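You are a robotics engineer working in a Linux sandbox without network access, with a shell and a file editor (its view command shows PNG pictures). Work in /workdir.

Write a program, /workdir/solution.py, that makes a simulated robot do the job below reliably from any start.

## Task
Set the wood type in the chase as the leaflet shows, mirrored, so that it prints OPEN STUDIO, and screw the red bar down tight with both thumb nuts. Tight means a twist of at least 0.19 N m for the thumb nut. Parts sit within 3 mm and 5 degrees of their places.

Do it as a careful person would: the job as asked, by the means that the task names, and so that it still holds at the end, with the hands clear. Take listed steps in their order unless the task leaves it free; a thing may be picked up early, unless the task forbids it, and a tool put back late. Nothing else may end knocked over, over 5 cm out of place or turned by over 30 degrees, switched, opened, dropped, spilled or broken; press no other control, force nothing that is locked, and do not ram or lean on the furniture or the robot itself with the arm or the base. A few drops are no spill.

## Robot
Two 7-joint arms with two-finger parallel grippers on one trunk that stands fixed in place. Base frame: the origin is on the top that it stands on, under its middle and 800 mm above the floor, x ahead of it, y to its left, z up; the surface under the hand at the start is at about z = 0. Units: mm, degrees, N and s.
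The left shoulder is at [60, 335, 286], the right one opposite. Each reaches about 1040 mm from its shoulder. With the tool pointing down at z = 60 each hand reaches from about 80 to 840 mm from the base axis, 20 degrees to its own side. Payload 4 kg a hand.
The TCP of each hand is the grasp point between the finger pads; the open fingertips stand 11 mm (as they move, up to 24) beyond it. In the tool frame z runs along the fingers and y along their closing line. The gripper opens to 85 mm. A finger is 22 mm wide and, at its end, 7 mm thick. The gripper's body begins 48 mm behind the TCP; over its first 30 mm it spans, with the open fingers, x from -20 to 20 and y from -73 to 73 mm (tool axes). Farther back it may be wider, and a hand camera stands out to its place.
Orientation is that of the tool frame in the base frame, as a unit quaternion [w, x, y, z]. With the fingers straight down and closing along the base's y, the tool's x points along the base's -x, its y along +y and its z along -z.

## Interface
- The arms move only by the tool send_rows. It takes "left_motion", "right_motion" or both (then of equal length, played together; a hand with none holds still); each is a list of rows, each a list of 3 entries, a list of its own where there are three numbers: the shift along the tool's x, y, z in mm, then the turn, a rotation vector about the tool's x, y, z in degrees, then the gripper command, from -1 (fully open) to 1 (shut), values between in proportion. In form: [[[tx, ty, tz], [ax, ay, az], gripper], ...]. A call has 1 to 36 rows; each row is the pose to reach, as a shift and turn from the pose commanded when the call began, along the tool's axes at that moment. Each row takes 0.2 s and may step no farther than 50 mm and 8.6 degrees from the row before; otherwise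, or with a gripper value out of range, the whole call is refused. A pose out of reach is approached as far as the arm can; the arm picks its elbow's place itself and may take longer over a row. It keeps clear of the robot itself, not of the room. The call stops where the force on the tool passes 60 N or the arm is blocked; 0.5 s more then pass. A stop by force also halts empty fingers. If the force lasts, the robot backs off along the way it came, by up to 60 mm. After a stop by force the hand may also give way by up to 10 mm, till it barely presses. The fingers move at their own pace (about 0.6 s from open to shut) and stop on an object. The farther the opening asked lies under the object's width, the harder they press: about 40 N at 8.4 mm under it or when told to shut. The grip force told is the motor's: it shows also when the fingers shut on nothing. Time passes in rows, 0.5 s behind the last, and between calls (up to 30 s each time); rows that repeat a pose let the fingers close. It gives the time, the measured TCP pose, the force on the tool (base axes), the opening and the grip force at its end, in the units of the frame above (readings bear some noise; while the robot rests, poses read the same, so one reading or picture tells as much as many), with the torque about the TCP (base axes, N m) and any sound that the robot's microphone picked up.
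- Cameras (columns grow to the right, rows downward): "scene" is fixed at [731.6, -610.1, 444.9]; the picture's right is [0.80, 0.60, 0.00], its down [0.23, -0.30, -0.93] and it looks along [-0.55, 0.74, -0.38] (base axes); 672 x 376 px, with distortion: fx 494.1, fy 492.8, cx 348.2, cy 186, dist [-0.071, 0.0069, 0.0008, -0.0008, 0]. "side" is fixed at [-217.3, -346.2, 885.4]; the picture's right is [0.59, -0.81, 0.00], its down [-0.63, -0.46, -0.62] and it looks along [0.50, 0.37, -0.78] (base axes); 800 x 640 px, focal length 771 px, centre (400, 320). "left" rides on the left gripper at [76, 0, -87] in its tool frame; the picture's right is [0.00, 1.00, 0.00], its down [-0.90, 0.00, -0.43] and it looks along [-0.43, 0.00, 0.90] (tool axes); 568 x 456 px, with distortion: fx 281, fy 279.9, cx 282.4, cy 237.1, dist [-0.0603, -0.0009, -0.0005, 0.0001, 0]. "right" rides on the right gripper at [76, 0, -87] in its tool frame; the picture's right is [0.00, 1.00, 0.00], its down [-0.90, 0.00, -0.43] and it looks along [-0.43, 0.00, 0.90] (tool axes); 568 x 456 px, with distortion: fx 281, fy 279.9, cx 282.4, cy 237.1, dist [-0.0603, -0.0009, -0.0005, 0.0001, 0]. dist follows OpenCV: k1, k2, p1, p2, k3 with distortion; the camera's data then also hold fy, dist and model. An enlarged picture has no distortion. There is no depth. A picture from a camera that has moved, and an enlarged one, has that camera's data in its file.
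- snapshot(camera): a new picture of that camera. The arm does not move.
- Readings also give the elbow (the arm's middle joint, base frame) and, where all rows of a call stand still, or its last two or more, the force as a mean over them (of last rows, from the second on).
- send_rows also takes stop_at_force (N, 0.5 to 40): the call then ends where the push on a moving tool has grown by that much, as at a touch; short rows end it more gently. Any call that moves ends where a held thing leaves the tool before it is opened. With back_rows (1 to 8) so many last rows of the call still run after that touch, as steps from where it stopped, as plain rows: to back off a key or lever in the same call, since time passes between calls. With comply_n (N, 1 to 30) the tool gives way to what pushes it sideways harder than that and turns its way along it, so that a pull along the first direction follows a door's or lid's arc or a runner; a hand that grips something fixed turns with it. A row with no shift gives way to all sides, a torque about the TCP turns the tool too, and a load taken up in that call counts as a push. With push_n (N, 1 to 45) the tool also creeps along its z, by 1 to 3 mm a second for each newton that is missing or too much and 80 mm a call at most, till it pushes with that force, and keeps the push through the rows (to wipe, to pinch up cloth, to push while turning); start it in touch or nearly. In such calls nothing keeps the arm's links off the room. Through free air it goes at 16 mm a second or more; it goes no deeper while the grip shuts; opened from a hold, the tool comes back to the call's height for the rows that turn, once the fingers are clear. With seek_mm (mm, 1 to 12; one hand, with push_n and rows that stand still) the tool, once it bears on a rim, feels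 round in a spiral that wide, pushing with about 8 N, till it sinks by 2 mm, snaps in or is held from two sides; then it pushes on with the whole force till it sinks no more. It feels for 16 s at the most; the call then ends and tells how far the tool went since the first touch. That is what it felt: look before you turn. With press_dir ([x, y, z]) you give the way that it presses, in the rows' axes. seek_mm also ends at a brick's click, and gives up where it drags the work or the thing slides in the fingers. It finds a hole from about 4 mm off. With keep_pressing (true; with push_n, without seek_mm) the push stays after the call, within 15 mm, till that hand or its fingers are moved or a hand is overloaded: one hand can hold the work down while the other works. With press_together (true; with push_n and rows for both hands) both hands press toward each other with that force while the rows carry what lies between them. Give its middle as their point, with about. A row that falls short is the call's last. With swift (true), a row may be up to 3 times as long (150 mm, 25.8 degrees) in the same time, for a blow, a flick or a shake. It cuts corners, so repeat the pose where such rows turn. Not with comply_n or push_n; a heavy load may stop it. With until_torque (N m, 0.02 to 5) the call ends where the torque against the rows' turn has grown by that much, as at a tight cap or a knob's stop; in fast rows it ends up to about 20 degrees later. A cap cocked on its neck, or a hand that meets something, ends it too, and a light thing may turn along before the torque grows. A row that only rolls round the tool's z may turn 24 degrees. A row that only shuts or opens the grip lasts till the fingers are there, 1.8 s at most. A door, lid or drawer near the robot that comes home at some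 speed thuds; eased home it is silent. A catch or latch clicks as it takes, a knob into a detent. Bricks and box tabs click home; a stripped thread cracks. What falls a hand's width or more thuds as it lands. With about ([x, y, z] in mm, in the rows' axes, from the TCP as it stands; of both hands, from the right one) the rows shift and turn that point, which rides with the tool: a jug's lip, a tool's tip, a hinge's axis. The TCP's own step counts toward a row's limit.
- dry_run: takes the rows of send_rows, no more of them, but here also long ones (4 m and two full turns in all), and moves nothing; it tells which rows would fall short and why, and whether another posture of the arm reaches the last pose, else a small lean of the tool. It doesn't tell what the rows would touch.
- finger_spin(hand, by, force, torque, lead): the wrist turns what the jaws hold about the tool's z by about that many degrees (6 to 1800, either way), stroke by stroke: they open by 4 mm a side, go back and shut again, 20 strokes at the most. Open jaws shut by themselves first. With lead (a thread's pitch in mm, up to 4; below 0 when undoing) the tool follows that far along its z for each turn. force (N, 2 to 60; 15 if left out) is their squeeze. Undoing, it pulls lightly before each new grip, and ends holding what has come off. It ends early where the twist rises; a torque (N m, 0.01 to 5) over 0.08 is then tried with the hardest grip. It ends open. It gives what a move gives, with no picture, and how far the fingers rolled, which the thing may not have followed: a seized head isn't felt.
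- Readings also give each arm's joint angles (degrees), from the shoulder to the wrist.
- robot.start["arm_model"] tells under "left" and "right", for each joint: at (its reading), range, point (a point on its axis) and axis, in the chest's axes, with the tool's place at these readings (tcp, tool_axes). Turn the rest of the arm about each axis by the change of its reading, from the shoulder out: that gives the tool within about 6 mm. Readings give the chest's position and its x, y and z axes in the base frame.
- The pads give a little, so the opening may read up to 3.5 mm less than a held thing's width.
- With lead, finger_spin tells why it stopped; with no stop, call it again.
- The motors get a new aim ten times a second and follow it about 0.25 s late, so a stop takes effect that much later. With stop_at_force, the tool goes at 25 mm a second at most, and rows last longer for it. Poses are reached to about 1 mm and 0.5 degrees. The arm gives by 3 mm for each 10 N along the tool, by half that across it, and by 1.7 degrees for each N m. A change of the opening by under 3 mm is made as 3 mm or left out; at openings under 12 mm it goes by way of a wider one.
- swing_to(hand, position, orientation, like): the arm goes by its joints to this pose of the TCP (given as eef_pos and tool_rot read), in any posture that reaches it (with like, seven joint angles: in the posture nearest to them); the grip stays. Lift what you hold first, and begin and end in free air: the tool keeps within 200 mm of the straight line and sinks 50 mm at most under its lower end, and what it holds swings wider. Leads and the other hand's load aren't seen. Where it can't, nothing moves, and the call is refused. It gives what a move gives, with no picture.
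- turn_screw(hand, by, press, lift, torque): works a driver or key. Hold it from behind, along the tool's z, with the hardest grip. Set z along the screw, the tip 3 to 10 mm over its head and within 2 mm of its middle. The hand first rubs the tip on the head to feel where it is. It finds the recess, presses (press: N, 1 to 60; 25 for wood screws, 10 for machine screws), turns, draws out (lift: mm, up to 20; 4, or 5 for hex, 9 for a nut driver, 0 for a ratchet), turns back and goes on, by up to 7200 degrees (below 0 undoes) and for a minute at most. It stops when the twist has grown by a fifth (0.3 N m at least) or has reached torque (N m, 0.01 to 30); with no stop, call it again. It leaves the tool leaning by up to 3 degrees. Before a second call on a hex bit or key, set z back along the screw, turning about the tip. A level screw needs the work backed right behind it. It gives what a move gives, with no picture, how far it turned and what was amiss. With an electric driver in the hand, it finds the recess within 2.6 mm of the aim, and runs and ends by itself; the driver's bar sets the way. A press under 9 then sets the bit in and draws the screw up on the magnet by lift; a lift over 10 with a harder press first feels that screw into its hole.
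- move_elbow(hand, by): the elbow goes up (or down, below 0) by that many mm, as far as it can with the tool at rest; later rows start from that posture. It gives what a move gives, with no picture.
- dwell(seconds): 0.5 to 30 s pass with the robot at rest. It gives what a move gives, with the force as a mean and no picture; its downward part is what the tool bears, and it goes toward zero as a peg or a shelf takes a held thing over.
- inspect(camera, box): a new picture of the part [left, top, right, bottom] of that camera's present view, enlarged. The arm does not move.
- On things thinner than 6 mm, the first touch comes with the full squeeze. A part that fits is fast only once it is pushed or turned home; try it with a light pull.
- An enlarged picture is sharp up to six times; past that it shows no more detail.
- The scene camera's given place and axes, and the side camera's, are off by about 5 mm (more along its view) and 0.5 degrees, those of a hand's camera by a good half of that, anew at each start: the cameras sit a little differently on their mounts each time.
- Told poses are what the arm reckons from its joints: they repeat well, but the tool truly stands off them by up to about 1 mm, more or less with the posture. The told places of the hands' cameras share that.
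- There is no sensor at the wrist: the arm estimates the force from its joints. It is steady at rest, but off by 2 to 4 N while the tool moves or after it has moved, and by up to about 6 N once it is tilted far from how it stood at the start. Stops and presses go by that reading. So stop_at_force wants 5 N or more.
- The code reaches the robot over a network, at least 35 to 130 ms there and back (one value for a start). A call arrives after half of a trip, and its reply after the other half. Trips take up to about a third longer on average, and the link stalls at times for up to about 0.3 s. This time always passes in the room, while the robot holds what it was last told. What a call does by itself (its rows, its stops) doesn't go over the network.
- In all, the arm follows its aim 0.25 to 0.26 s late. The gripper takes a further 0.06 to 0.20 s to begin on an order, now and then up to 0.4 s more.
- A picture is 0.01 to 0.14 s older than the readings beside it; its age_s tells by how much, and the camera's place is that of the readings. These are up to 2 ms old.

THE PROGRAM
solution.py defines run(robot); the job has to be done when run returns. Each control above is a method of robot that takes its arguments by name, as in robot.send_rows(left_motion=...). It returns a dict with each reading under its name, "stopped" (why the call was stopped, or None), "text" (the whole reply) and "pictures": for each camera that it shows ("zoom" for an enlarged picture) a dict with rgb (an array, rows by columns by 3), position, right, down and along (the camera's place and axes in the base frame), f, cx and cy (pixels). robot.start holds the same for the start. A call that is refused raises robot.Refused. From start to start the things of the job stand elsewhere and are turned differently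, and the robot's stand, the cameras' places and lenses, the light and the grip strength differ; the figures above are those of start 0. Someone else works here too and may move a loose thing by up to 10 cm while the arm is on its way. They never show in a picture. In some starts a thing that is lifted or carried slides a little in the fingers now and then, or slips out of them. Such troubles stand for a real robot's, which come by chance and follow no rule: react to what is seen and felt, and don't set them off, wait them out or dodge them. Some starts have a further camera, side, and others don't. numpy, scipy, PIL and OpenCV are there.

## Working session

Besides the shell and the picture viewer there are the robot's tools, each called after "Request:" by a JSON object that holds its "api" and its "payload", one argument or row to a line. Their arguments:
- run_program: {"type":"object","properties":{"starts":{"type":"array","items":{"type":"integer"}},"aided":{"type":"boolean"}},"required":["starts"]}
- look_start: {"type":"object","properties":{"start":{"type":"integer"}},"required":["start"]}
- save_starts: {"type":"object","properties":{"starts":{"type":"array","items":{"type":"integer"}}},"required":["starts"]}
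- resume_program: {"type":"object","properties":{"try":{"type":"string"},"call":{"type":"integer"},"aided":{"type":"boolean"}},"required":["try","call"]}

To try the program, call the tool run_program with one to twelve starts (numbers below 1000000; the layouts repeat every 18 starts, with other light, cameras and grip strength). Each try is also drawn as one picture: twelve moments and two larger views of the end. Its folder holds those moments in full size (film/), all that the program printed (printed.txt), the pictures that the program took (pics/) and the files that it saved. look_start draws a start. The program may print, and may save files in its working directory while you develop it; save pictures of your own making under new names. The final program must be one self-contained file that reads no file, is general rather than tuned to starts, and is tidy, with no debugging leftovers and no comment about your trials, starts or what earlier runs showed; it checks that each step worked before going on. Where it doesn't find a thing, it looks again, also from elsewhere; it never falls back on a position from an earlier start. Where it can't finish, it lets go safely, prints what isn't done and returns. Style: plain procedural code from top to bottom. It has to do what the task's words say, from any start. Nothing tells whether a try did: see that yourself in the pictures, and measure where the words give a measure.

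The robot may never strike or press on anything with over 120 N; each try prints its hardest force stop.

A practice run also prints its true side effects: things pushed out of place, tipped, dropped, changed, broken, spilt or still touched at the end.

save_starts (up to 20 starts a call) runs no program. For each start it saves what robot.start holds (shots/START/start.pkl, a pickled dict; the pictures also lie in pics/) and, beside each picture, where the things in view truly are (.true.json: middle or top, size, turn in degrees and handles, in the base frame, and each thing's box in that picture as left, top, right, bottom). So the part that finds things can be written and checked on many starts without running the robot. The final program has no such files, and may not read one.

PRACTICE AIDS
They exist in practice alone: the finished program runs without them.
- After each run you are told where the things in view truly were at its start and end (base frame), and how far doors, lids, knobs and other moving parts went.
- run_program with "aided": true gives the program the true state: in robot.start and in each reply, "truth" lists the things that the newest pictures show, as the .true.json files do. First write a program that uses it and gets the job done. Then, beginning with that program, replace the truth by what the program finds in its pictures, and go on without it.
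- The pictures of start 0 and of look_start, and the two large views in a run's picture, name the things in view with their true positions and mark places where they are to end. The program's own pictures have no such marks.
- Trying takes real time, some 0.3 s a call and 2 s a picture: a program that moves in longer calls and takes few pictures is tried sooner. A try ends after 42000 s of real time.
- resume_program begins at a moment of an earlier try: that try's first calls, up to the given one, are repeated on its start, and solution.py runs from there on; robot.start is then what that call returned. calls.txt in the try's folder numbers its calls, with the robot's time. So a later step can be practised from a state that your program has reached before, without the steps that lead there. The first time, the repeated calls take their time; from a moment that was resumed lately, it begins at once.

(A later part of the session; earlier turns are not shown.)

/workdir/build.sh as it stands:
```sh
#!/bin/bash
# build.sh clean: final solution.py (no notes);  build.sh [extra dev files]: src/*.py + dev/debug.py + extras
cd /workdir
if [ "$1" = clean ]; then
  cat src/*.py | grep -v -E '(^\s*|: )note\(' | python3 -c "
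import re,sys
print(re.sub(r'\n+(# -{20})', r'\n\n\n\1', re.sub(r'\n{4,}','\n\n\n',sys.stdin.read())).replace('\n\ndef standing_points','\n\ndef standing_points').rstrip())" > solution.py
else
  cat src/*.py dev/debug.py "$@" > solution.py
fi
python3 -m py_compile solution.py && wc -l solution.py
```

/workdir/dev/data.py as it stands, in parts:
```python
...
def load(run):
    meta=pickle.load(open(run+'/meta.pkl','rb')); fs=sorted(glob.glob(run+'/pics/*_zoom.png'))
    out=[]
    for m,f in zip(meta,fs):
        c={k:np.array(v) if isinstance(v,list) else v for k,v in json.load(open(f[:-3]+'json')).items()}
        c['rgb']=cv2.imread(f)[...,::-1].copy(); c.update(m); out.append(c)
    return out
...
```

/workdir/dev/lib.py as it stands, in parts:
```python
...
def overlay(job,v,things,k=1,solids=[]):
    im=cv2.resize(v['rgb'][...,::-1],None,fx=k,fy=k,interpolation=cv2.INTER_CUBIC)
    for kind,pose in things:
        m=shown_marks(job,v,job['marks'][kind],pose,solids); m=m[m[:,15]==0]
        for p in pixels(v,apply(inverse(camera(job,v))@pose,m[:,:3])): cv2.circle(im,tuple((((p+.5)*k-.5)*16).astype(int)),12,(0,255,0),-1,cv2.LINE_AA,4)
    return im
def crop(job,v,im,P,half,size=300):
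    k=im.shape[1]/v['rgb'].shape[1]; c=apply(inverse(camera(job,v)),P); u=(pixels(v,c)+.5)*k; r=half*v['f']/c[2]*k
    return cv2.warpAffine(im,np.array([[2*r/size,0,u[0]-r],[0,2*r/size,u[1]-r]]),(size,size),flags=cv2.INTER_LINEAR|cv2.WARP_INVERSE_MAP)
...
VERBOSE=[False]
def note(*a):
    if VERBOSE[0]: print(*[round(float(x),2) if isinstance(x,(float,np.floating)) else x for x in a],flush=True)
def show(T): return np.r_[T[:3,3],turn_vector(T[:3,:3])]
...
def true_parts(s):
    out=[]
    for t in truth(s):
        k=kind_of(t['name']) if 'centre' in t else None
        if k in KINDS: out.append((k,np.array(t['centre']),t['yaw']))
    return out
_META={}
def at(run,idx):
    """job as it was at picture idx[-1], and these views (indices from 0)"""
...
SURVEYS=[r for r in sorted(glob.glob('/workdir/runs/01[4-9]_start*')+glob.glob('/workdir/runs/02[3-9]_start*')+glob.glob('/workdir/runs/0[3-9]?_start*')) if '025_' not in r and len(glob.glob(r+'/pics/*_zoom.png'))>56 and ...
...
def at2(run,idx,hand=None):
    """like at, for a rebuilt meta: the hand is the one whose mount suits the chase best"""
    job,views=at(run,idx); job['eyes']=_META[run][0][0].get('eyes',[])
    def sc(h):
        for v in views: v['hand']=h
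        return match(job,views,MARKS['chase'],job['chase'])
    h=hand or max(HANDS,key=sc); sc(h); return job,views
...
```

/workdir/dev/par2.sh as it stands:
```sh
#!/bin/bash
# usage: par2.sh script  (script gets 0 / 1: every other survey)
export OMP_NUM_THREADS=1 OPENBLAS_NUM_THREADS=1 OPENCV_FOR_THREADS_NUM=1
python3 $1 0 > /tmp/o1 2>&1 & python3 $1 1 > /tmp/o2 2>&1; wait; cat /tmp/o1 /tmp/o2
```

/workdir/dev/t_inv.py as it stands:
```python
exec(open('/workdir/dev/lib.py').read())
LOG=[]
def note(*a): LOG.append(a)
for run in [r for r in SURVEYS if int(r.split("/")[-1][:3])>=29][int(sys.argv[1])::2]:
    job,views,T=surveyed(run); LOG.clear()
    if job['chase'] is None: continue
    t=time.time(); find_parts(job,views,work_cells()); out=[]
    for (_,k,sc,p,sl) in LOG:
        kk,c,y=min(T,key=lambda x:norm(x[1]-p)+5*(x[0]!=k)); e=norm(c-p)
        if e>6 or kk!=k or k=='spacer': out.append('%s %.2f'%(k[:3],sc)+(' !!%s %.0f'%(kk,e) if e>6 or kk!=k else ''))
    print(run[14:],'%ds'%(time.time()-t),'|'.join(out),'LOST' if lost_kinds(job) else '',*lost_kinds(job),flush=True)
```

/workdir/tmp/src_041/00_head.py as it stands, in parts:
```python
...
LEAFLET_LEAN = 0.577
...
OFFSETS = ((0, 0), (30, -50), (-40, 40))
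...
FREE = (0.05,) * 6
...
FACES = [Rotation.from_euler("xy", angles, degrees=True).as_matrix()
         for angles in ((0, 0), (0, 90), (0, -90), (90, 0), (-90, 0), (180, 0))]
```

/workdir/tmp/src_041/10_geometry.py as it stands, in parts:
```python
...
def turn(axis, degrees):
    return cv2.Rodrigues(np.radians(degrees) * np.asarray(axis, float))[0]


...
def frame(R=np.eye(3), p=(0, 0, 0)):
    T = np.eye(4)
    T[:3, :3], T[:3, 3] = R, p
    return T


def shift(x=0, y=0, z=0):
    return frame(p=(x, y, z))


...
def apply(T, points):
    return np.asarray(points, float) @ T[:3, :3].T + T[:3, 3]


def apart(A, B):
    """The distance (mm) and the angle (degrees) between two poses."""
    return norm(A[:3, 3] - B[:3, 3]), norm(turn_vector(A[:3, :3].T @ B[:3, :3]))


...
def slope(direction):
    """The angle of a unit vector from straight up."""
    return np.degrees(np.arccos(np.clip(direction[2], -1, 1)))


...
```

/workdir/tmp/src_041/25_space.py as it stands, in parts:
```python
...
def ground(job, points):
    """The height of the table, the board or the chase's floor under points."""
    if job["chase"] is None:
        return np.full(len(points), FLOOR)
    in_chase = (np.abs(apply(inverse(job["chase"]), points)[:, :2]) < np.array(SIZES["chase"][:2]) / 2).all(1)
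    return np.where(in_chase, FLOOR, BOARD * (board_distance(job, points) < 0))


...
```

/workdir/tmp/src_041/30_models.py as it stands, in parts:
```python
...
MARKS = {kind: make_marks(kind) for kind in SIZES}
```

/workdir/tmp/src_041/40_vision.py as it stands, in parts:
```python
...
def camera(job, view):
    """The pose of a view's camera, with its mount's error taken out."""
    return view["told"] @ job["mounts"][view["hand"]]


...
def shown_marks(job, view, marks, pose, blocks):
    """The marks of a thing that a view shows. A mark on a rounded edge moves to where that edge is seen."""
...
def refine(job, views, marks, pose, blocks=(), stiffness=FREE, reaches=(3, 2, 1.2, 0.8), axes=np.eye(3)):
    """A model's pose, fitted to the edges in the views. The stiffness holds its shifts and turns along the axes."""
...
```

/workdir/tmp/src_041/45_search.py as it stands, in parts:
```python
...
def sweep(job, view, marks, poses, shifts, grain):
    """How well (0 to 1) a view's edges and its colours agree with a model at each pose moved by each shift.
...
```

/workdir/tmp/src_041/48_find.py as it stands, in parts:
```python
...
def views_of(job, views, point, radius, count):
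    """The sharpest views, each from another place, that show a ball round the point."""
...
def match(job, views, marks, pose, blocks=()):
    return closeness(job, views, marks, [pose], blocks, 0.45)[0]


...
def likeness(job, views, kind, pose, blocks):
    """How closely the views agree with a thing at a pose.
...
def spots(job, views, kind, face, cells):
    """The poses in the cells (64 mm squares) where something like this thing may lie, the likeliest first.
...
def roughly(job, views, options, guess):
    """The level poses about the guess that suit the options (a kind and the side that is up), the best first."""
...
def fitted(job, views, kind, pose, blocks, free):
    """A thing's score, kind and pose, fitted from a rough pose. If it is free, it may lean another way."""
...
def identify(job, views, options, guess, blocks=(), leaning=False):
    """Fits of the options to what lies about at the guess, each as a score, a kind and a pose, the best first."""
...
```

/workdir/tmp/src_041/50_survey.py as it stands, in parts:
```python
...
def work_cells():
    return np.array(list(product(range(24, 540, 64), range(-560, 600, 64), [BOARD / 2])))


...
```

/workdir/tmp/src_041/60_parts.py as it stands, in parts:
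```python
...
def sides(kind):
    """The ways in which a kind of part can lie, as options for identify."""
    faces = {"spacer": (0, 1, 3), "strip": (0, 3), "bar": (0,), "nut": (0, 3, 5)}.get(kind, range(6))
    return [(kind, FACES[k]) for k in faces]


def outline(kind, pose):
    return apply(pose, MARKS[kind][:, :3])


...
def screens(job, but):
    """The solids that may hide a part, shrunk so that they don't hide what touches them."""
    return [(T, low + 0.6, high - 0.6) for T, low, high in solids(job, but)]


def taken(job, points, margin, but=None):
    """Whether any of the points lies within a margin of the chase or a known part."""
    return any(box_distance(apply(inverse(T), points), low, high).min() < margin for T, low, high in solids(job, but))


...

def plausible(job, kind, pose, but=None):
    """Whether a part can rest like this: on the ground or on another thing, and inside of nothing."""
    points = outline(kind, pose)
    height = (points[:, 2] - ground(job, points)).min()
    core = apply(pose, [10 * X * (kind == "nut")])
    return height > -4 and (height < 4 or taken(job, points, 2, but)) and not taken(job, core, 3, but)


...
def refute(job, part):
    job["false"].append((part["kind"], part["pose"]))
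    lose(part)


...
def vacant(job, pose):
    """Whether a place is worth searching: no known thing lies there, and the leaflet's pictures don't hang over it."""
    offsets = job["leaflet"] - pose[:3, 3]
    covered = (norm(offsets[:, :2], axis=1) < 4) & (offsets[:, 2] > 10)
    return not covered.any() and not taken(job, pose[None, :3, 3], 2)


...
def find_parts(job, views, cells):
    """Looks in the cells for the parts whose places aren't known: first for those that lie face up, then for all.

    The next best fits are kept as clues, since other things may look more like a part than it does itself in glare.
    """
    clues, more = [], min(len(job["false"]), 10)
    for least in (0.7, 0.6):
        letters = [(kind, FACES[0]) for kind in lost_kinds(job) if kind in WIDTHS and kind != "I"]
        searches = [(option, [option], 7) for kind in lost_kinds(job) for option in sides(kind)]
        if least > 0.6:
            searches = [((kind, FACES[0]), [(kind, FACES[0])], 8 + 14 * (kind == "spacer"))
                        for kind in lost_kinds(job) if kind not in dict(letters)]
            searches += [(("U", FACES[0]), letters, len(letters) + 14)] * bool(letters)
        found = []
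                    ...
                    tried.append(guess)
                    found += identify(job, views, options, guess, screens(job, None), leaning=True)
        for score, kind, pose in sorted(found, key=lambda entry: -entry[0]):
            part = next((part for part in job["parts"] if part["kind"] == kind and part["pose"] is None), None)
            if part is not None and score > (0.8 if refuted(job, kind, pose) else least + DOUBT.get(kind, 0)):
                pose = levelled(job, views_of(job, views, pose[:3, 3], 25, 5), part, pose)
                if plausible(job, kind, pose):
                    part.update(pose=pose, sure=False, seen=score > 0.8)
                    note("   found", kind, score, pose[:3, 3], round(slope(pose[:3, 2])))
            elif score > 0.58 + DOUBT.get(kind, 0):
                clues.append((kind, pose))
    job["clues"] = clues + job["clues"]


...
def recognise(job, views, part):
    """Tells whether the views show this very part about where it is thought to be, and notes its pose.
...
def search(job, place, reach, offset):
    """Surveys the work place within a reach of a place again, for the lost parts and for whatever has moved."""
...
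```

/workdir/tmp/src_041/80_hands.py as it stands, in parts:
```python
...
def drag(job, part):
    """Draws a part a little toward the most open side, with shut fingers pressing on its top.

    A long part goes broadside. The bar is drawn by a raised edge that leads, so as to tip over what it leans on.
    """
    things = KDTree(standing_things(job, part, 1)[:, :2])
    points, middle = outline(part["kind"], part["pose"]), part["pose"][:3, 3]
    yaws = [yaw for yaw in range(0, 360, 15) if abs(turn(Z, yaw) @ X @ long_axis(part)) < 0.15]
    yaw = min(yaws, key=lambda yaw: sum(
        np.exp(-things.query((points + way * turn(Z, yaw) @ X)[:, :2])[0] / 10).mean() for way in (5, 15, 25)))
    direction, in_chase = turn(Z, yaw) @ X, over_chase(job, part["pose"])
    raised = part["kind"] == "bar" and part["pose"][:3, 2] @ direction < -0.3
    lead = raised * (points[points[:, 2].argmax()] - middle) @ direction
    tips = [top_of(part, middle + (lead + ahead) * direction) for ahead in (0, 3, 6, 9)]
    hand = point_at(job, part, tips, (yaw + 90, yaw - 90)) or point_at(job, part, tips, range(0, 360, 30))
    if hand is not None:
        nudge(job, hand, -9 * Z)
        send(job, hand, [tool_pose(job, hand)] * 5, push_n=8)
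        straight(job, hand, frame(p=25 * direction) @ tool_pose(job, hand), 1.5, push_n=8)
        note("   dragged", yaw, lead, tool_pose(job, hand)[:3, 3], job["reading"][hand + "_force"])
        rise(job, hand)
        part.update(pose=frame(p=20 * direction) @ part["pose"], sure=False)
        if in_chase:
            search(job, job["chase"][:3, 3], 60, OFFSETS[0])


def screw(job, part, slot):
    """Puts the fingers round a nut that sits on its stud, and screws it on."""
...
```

View /workdir/tmp/a.png

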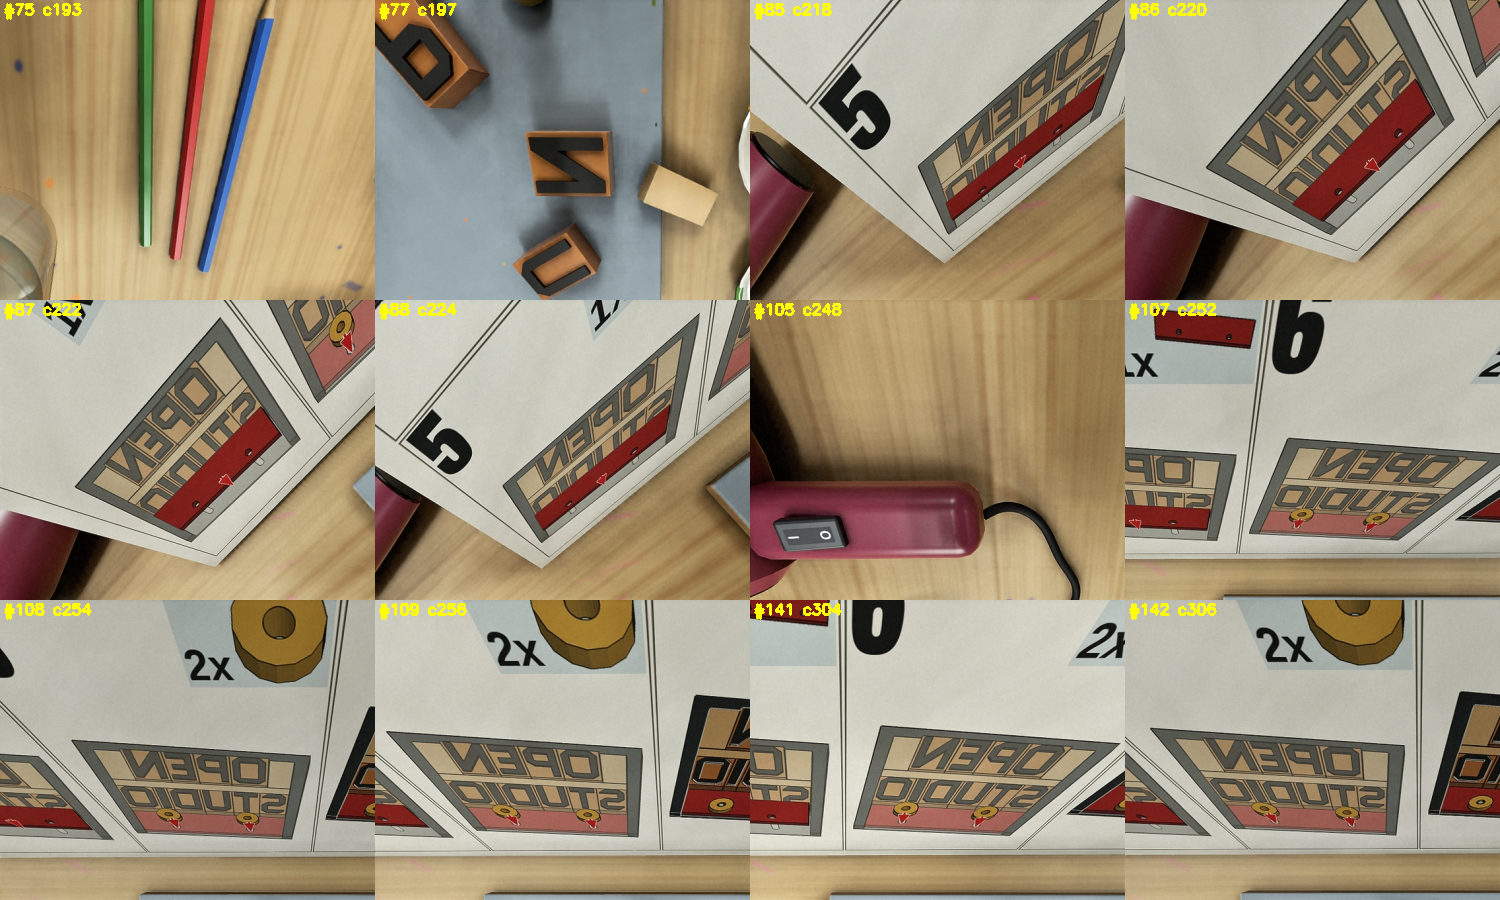

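```bash
cd /workdir; python3 dev/mkmeta.py runs/044_start114 61 53 2>&1 | tail -3 | cut -c1-150; cat src/55_room.py | sed -n '/^def find_leaflet/,$p'; cat > dev/x.py <<'E'
exec(open('/workdir/dev/lib.py').read())
run='runs/044_start114'
job,views=at(run,list(range(48)))
for v in views:
    for y in (-335,335): v['solids'].append((frame(p=(60,y,286)),-np.r_[42,42,286],np.full(3,42)))
print([(p['kind'],None if p['pose'] is None else p['pose'][:3,3].round().tolist(),bool(p['seen'])) for p in job['parts'] if p['kind']=='spacer'])
L=job['leaflet']; print('leaflet',L.min(0),L.max(0),len(L))
for p in job['parts']:
    if p['kind']=='spacer' and p['pose'] is not None and p['pose'][1,3]>-200 or p['kind']=='spacer' and p['pose'] is not None and p['pose'][1,3]<-400: p['pose']=None
c=np.array([475,-179,14.])
for kind,face in sides('spacer'):
    S=spots(job,views,'spacer',face,work_cells()); tried=[]
    for g in S:
        if vacant(job,g) and all(apart(g,T)[0]>14 for T in tried): tried.append(g)
        if len(tried)>150: break
    near=[(i,g) for i,g in enumerate(tried) if norm(g[:2,3]-c[:2])<22]
    print('ranks',[(i,g[:3,3].round().tolist()) for i,g in near[:3]])
    for i,g in near[:2]:
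        s,_,p=identify(job,views,[('spacer',face)],g,screens(job,None),leaning=True)[0]; print('  ',round(s,2),show(p).round(),round(slope(p[:3,2])))
f=identify(job,views,sides('spacer'),frame(p=c),screens(job,None),leaning=True)
for s,_,p in f[:3]: print(s,show(p))
p=f[0][2]; vs=views_of(job,views,c,25,5)
cv2.imwrite('tmp/a.png',np.hstack([crop(job,v,overlay(job,v,[('spacer',p)],3),c,45,280) for v in vs]))
E
python3 dev/x.py
```

```text
calibrate right 27 [-1.81 -0.22  0.75 -0.08  0.13  0.1 ] 0.14
calibrate left 31 [ 2.1  -0.61  3.7   0.02  0.4  -0.16] 0.12
[304.63  50.09  12.     0.     0.     0.03]
[('spacer', [250.0, -278.0, 10.0], True), ('spacer', [380.0, -514.0, 21.0], False)]
leaflet [489.09  54.99   5.  ] [605.6 455.  205. ] 1568
ranks [(0, [476.0, -176.0, 12.0])]
   0.75 [ 477. -176.   11.    6.   18. -117.] 16
ranks [(0, [476.0, -180.0, 16.0]), (52, [468.0, -164.0, 16.0])]
   0.67 [ 476. -180.    5.  -51.   79.   51.] 90
   0.66 [ 475. -177.   19.  -30.   61.   60.] 65
ranks [(15, [476.0, -180.0, 26.0])]
   0.66 [ 465. -173.    7.   57.  -86.  -86.] 90
0.75114316 [ 478.24 -176.2     9.77   11.61    9.99 -119.33]
0.7385139 [ 476.9  -177.47    7.27   -0.     -0.   -114.27]
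0.73748386 [ 476.93 -177.47    6.68   -0.      0.     65.49]
```

View /workdir/tmp/a.png

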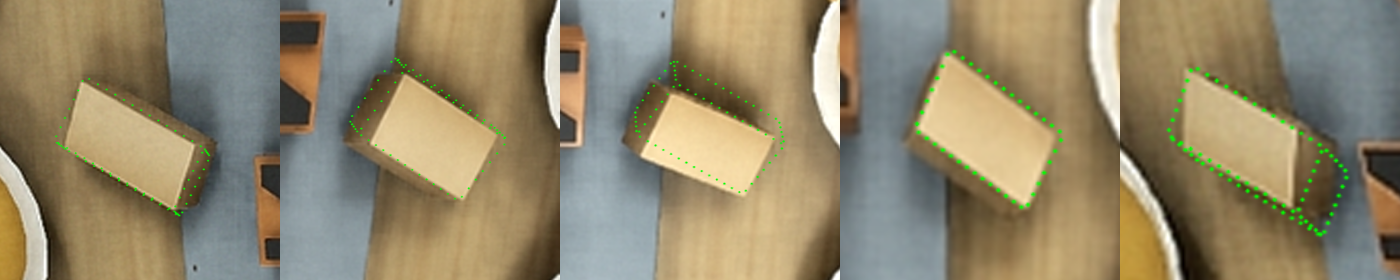

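```bash
cd /workdir && cat > dev/x.py <<'E'
exec(open('/workdir/dev/lib.py').read())
run='runs/044_start114'
job,views=at(run,list(range(48)))
for p in job['parts']:
    if p['kind']=='spacer': p['pose']=None
t=[t for t in json.load(open('shots/114/pics/000_side.true.json')) if 'spacer' in t['name']][0]; print(t)
c=np.array(t['centre']); vs=views_of(job,views,c,24,5); B=screens(job,None); print([(v['hand'],v['tag'],camera(job,v)[:3,3].round().tolist()) for v in vs])
best=max(((match(job,vs,MARKS['spacer'],T,B),T) for a in range(0,360,20) for tl in (t['tilt'],) for T in [frame(turn(turn(Z,a)@X,tl)@turn(Z,t['yaw']),c)]),key=lambda e:e[0])
p=refine(job,vs,MARKS['spacer'],best[1],B,FREE,(2,1.5,1,.8)); print('true',best[0],show(best[1]),'refined',likeness(job,vs,'spacer',p,B),show(p),plausible(job,'spacer',p))
for v in vs: print(sweep(job,v,shown_marks(job,v,MARKS['spacer'],p,B),p[None],np.zeros((1,3)),0.45)[:,0,0],end=' ')
print()
g=frame(turn(Z,66),(476,-176,12))
for k,r in roughly(job,vs,[('spacer',FACES[0])],g):
    s,_,q=fitted(job,vs,'spacer',r,B,True); s2,_,q2=fitted(job,vs,'spacer',q,B,True); print(show(r).round(),'->',round(s,2),show(q).round(),plausible(job,'spacer',q),'->',round(s2,2),show(q2).round())
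cv2.imwrite('tmp/a.png',np.hstack([crop(job,v,overlay(job,v,[('spacer',p)],3),c,45,280) for v in vs]))
E
python3 dev/x.py; cat src/55_room.py | head -5; grep -n -A16 "^def find_leaflet" src/*.py | cut -d- -f3- | cut -c1-130
```

```text
def standing_points(job, views):
    """Points on whatever stands up from the table, by stereo between the views."""
    heights = 430 - 1 / np.linspace(1 / 430, 1 / 130, 110)
src/50_survey.py:123:def find_leaflet(job):
    """Takes the points on the leaflet, which leans back behind the board, out of the room's.

    They are set into its plane and continued down to the table, as parts may lie at its very foot.
    """
    points = apply(inverse(job["board"]), job["room"])
    feet = points[:, 0] - LEAFLET_LEAN * points[:, 2]
    behind = (feet > BOARD_BOX[1, 0]) & (points[:, 2] > 25)
    if behind.sum() < 300:
        return
    usual = np.bincount((feet[behind] / 4).astype(int)).argmax() * 4 + 2
    foot = least_squares(lambda fit: (np.polyval(fit, points[:, 1]) - feet)[behind], (0, usual),
                         loss="arctan", f_scale=5).x
    off = feet - np.polyval(foot, points[:, 1])
    flat = [len(near) > 50 and np.median(np.abs(off[near])) < 6 for near in KDTree(points).query_ball_point(points, 40)]
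    on = flat & (np.abs(off) < 20)
    on &= np.abs(points[:, 1] - np.median(points[np.abs(off) < 6, 1])) < 250Traceback (most recent call last):
  File "/workdir/dev/x.py", line 6, in <module>
    t=[t for t in json.load(open('shots/114/pics/000_side.true.json')) if 'spacer' in t['name']][0]; print(t)
                                                                                      ~^^^^^^^^
TypeError: string indices must be integers, not 'str'
```

```bash
cd /workdir && sed -i "s/if 'spacer' in t\['name'\]\]/if isinstance(t,dict) and 'spacer' in t['name']]/; s/json.load(open('shots\/114\/pics\/000_side.true.json'))/truth(6)/" dev/x.py && python3 dev/x.py; sed -n '/^def find_leaflet/,$p' src/50_survey.py | tail -6
```

```text
{'name': 'blank spacer', 'centre': [475.0, -179.0, 14.0], 'size': [22.0, 42.0, 16.0], 'yaw': -114.0, 'tilt': 17, 'foot_top_z': [0.0, 29.0], 'box': [42, 180, 69, 216]}
[('left', 'tile', [378.0, -199.0, 433.0]), ('right', 'tile', [327.0, -160.0, 437.0]), ('right', 'tile', [396.0, -39.0, 435.0]), ('right', 'wide', [447.0, -280.0, 436.0]), ('left', 'wide', [248.0, -78.0, 433.0])]
true 0.8052579 [ 475.   -179.     14.    -18.54    7.87 -113.03] refined 0.81863624 [ 474.35 -178.77   14.28  -20.42    7.45 -115.  ] True
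[0.5 1. ] [0.67 1.  ] [0.81 1.  ] [0.71 1.  ] [0.6 1. ] 
[ 473. -176.   16.   -0.   -0. -110.] -> 0.75 [ 476. -176.   11.    5.   20. -117.] False -> 0.74 [ 477. -176.    9.    2.   10. -117.]
[ 473. -176.   16.    0.    0.   70.] -> 0.75 [ 476. -176.   11.   17.   -4.   62.] False -> 0.75 [ 476. -176.   11.   18.   -5.   61.]
[ 473. -164.    8.    0.    0.  160.] -> 0.59 [ 471. -167.   15.    9.   18.  155.] True -> 0.62 [ 470. -165.   16.   22.    6.  153.]
[ 473. -164.    8.    0.    0.  -20.] -> 0.6 [ 470. -166.   14.  -12.   17.  -28.] True -> 0.56 [ 473. -164.   15.    8.    7.  -28.]
    on &= np.abs(points[:, 1] - np.median(points[np.abs(off) < 6, 1])) < 250
    plane = points[on] - np.outer(off[on], X)
    plane = np.vstack([plane - down * np.array([LEAFLET_LEAN, 0, 1]) for down in range(0, 65, 5)])
    plane = plane[np.unique(np.round(plane[:, 1:] / 5), axis=0, return_index=True)[1]]
    job["room"], job["leaflet"] = job["room"][~on], apply(job["board"], plane[plane[:, 2] > -FLOOR])
```

```bash
cd /workdir && python3 - <<'E'
def sub(f,a,b):
    s=open(f).read(); assert s.count(a)==1,(f,a); open(f,'w').write(s.replace(a,b))
P='src/60_parts.py'
sub(P,'''def plausible(job, kind, pose, but=None):
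    """Whether a part can rest like this: on the ground or on another thing, and inside of nothing."""
    points = outline(kind, pose)
    height = (points[:, 2] - ground(job, points)).min()
    core = apply(pose, [10 * X * (kind == "nut")])
    return height > -4 and (height < 4 or taken(job, points, 2, but)) and not taken(job, core, 3, but)
''','''def covered(job, pose):
    """Whether the leaflet hangs over a place, so that what seems to lie there is one of its pictures."""
    offsets = job["leaflet"] - pose[:3, 3]
    return ((norm(offsets[:, :2], axis=1) < 4) & (offsets[:, 2] > 10)).any()


def clearance(job, kind, pose):
    points = outline(kind, pose)
    return (points[:, 2] - ground(job, points)).min()


def plausible(job, kind, pose, but=None):
    """Whether a part can rest like this: on the ground or on another thing, inside of nothing, and in the open."""
    height, core = clearance(job, kind, pose), apply(pose, [10 * X * (kind == "nut")])
    rests = height > -4 and (height < 4 or taken(job, outline(kind, pose), 2, but))
    return rests and not taken(job, core, 3, but) and not covered(job, pose)
''')
sub(P,'''    """Whether a place is worth searching: no known thing lies there, and the leaflet's pictures don't hang over it."""
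    offsets = job["leaflet"] - pose[:3, 3]
    covered = (norm(offsets[:, :2], axis=1) < 4) & (offsets[:, 2] > 10)
    return not covered.any() and not taken(job, pose[None, :3, 3], 2)
''','''    return not covered(job, pose) and not taken(job, pose[None, :3, 3], 2)
''')
sub(P,'''    The next best fits are kept as clues, since other things may look more like a part than it does itself in glare.
''','''    The next best fits are kept as clues, since other things may look more like a part than it does itself in glare.
    So are good fits that are only a little too high or too low.
''')
sub(P,'''                    note("   found", kind, score, pose[:3, 3], round(slope(pose[:3, 2])))
''','''                    note("   found", kind, score, pose[:3, 3], round(slope(pose[:3, 2])))
                elif score > 0.7 and abs(clearance(job, kind, pose)) < 15:
                    clues.append((kind, shift(z=-clearance(job, kind, pose)) @ pose))
''')
H='src/80_hands.py'
sub(H,'''    A long part goes broadside. The bar is drawn by a raised edge that leads, so as to tip over what it leans on.
''','''    A long part goes broadside. The bar is drawn by a raised edge that leads, so as to tip over what it leans on.
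    A loose part that not even a fingertip can get at is taken for a false find.
''')
sub(H,'''            search(job, job["chase"][:3, 3], 60, OFFSETS[0])
''','''            search(job, job["chase"][:3, 3], 60, OFFSETS[0])
    elif not in_chase:
        refute(job, part)
''')
E
grep -n "clearance" src/*.py | cut -c1-110
cat > dev/x.py <<'E'
exec(open('/workdir/dev/lib.py').read())
run='runs/044_start114'
job,views=at(run,list(range(48)))
for v in views:
    for y in (-335,335): v['solids'].append((frame(p=(60,y,286)),-np.r_[42,42,286],np.full(3,42)))
for p in job['parts']: p.update(pose=None,seen=False)
find_parts(job,views,work_cells())
print([p['pose'][:3,3].round().tolist() for p in job['parts'] if p['kind']=='spacer' and p['pose'] is not None])
print('clues',[pose[:3,3].round().tolist() for k,pose in job['clues'] if k=='spacer' and plausible(job,k,pose)][:10])
VERBOSE[0]=True
for i,P,h in ((85,(540,425,20),'left'),(87,(540,425,20),'left'),(107,(547,314,20),'left'),(141,(543,305,20),'left'),(187,(543,305,20),'left'),(77,(476,-176,16),'right')):
    job,vs=at2(run,[i,i+1],h); part=[p for p in job['parts'] if p['kind']=='spacer'][1]; part.update(pose=frame(p=P),seen=False,sure=False)
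    print(i,recognise(job,vs,part),None if part['pose'] is None else show(part['pose']))
worst=[]
for r in SURVEYS:
    if int(r.split('/')[-1][:3])<31: continue
    at(r,[0]); L=next((m['leaflet'] for m in _META[r][0][::-1] if m.get('leaflet') is not None and len(m['leaflet'])),None); del _META[r]
    if L is None: continue
    worst.append((round(min(norm((L[L[:,2]>c[2]+10]-c)[:,:2],axis=1).min() for k,c,y in true_parts(int(r.split('start')[1])%18))),r[14:]))
print(sorted(worst)[:6],len(worst))
E
python3 dev/x.py 2>&1 | grep -v recheck | cut -c1-400
```

```text
src/25_space.py:49:def clearance(job, balls, tool, boxes):
src/25_space.py:61:    return posture(job, hand, tool) is not None and clearance(job, balls, tool, hand_boxes(
src/25_space.py:121:    needed = min(12, clearance(job, balls, start, boxes) - 1, clearance(job, balls, goal, 
src/25_space.py:135:                    or clearance(job, balls, T, boxes) < needed):
src/60_parts.py:54:def clearance(job, kind, pose):
src/60_parts.py:61:    height, core = clearance(job, kind, pose), apply(pose, [10 * X * (kind == "nut")])
src/60_parts.py:145:                elif score > 0.7 and abs(clearance(job, kind, pose)) < 15:
src/60_parts.py:146:                    clues.append((kind, shift(z=-clearance(job, kind, pose)) @ pose))
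src/70_plan.py:48:        if all(clearance(job, balls, T, hand_boxes(gap)) > margin for T, gap in stages):
src/70_plan.py:142:        if any(clearance(job, balls, shift(z=drop) @ T, boxes) < margin for T, boxes in pro
[[250.0, -278.0, 10.0], [380.0, -514.0, 21.0]]
clues [[477.0, -176.0, 18.0], [478.0, -176.0, 19.0], [477.0, -177.0, 17.0], [475.0, -177.0, 17.0], [554.0, 423.0, 5.0], [528.0, 27.0, 14.0], [470.0, -166.0, 14.0], [531.0, 27.0, 9.0], [313.0, -273.0, 7.0], [472.0, -164.0, 17.0]]
   recognise spacer as spacer 0.67 0.4 [-10.89 -10.67   2.    82.35  58.28  80.81] 90
85 False None
   recognise spacer as spacer 0.6 0.43 [-12.62  -2.45  -0.33  24.18  -1.28  -2.16] 24
87 False None
   recognise spacer as spacer 0.72 0.47 [ -7.04 -15.78  -3.41   2.52  89.97  -2.52] 90
107 False None
   recognise spacer as spacer 0.72 0.57 [-1.16  0.53 -9.41  5.07 85.05  1.78] 85
141 True [542.61 305.73  11.     1.82  89.99  -1.82]
   recognise spacer as spacer 0.69 0.57 [  -2.63   -0.47   -5.13 -122.32  -17.6   113.29] 94
187 True [540.12 303.78  11.   126.91  -0.81 126.91]
   recognise spacer as spacer 0.9 0.5 [-1.84 -2.87 -1.07  9.39 15.08 64.35] 17
77 True [ 474.16 -178.87   14.93    9.39   15.08   64.35]
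[(25, '040_start130'), (30, '031_start76'), (30, '034_start94'), (30, '036_start94'), (31, '035_start94'), (34, '031_start72')] 18
```

```bash
cd /workdir && python3 - <<'E'
def sub(f,a,b,n=1):
    s=open(f).read(); assert s.count(a)==n,(f,a,s.count(a)); open(f,'w').write(s.replace(a,b))
P='src/60_parts.py'
sub(P,'clearance(','gap_below(',4)
sub(P,'''    offsets = job["leaflet"] - pose[:3, 3]
    return ((norm(offsets[:, :2], axis=1) < 4) & (offsets[:, 2] > 10)).any()
''','''    ahead, aside, above = ((job["leaflet"] - pose[:3, 3]) @ job["board"][:3, :3]).T
    return ((np.abs(aside) < 10) & (ahead - LEAFLET_LEAN * above < -5)).any()
''')
E
cat src/*.py | grep -o '^def [a-z_]*' | sort | uniq -d
python3 - <<'E'
s=open('/workdir/dev/x.py').read()
a=s.index('job,views=at(run'); b=s.index('VERBOSE[0]=True')
s=s[:a]+s[b:]
s=s.replace("min(norm((L[L[:,2]>c[2]+10]-c)[:,:2],axis=1).min() for","min(min(((L-c)@(1,0,-LEAFLET_LEAN))[np.abs(L[:,1]-c[1])<10],default=999) for")
s=s.replace(",r[14:]))",",r[14:],round(L[:,1].min()),round(L[:,1].max())))").replace("sorted(worst)[:6]","sorted(worst)")
open('/workdir/dev/x.py','w').write(s)
E
python3 dev/x.py 2>&1 | grep -v -E "recheck|recognise" | cut -c1-900
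```

```text
85 False None
87 False None
107 False None
141 False None
187 False None
77 True [ 474.16 -178.87   14.93    9.39   15.08   64.35]
[(19, '040_start130', -75, 350), (23, '031_start76', -75, 345), (24, '034_start94', -85, 345), (24, '035_start94', -80, 345), (24, '036_start94', -80, 345), (26, '031_start72', 100, 495), (33, '031_start62', 25, 455), (34, '034_start69', 185, 575), (34, '035_start69', 155, 565), (49, '031_start56', 40, 455), (58, '034_start60', 60, 445), (63, '044_start114', 55, 455), (64, '036_start78', 60, 465), (64, '038_start78', 60, 465), (64, '039_start78', 60, 465), (91, '035_start68', 50, 445), (99, '031_start57', 140, 500), (100, '031_start86', 100, 460)] 18
```

```bash
cd /workdir; sed -i 's/>=29\]\[int/>=31 and r[-11:-8] not in ("038","039")][int/' dev/t_inv.py; timeout 575 dev/par2.sh dev/t_inv.py >/dev/null 2>&1; pkill -f t_inv; cat /tmp/o1 /tmp/o2 | cut -c1-120
```

```text
031_start56 83s spa 0.87|spa 0.84 
031_start62 73s spa 0.86|spa 0.80 
031_start76 94s spa 0.89|spa 0.85 
034_start60 64s spa 0.78|spa 0.71 
034_start94 134s spa 0.84|spa 0.78|N 0.70 !!nut 264 
035_start69 74s spa 0.84|spa 0.83 
031_start57 81s spa 0.86|spa 0.82 
031_start72 98s spa 0.87|spa 0.86 
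031_start86 70s spa 0.86|spa 0.86 
034_start69 62s spa 0.83|spa 0.81 
035_start68 104s spa 0.89|spa 0.87 
035_start94 140s spa 0.76|spa 0.76|U 0.74 !!D 2|D 0.73 !!U 4 
```

```bash
cd /workdir && ./build.sh clean && python3 dev/lint.py | grep -v "blank 2"; cp solution.py tmp/solution_045.py; rm -rf tmp/src_045; cp -r src tmp/src_045; diff tmp/solution_041.py solution.py | grep -c '^[<>]'
```

```text
2034 solution.py
unused top: ['run']
31
```

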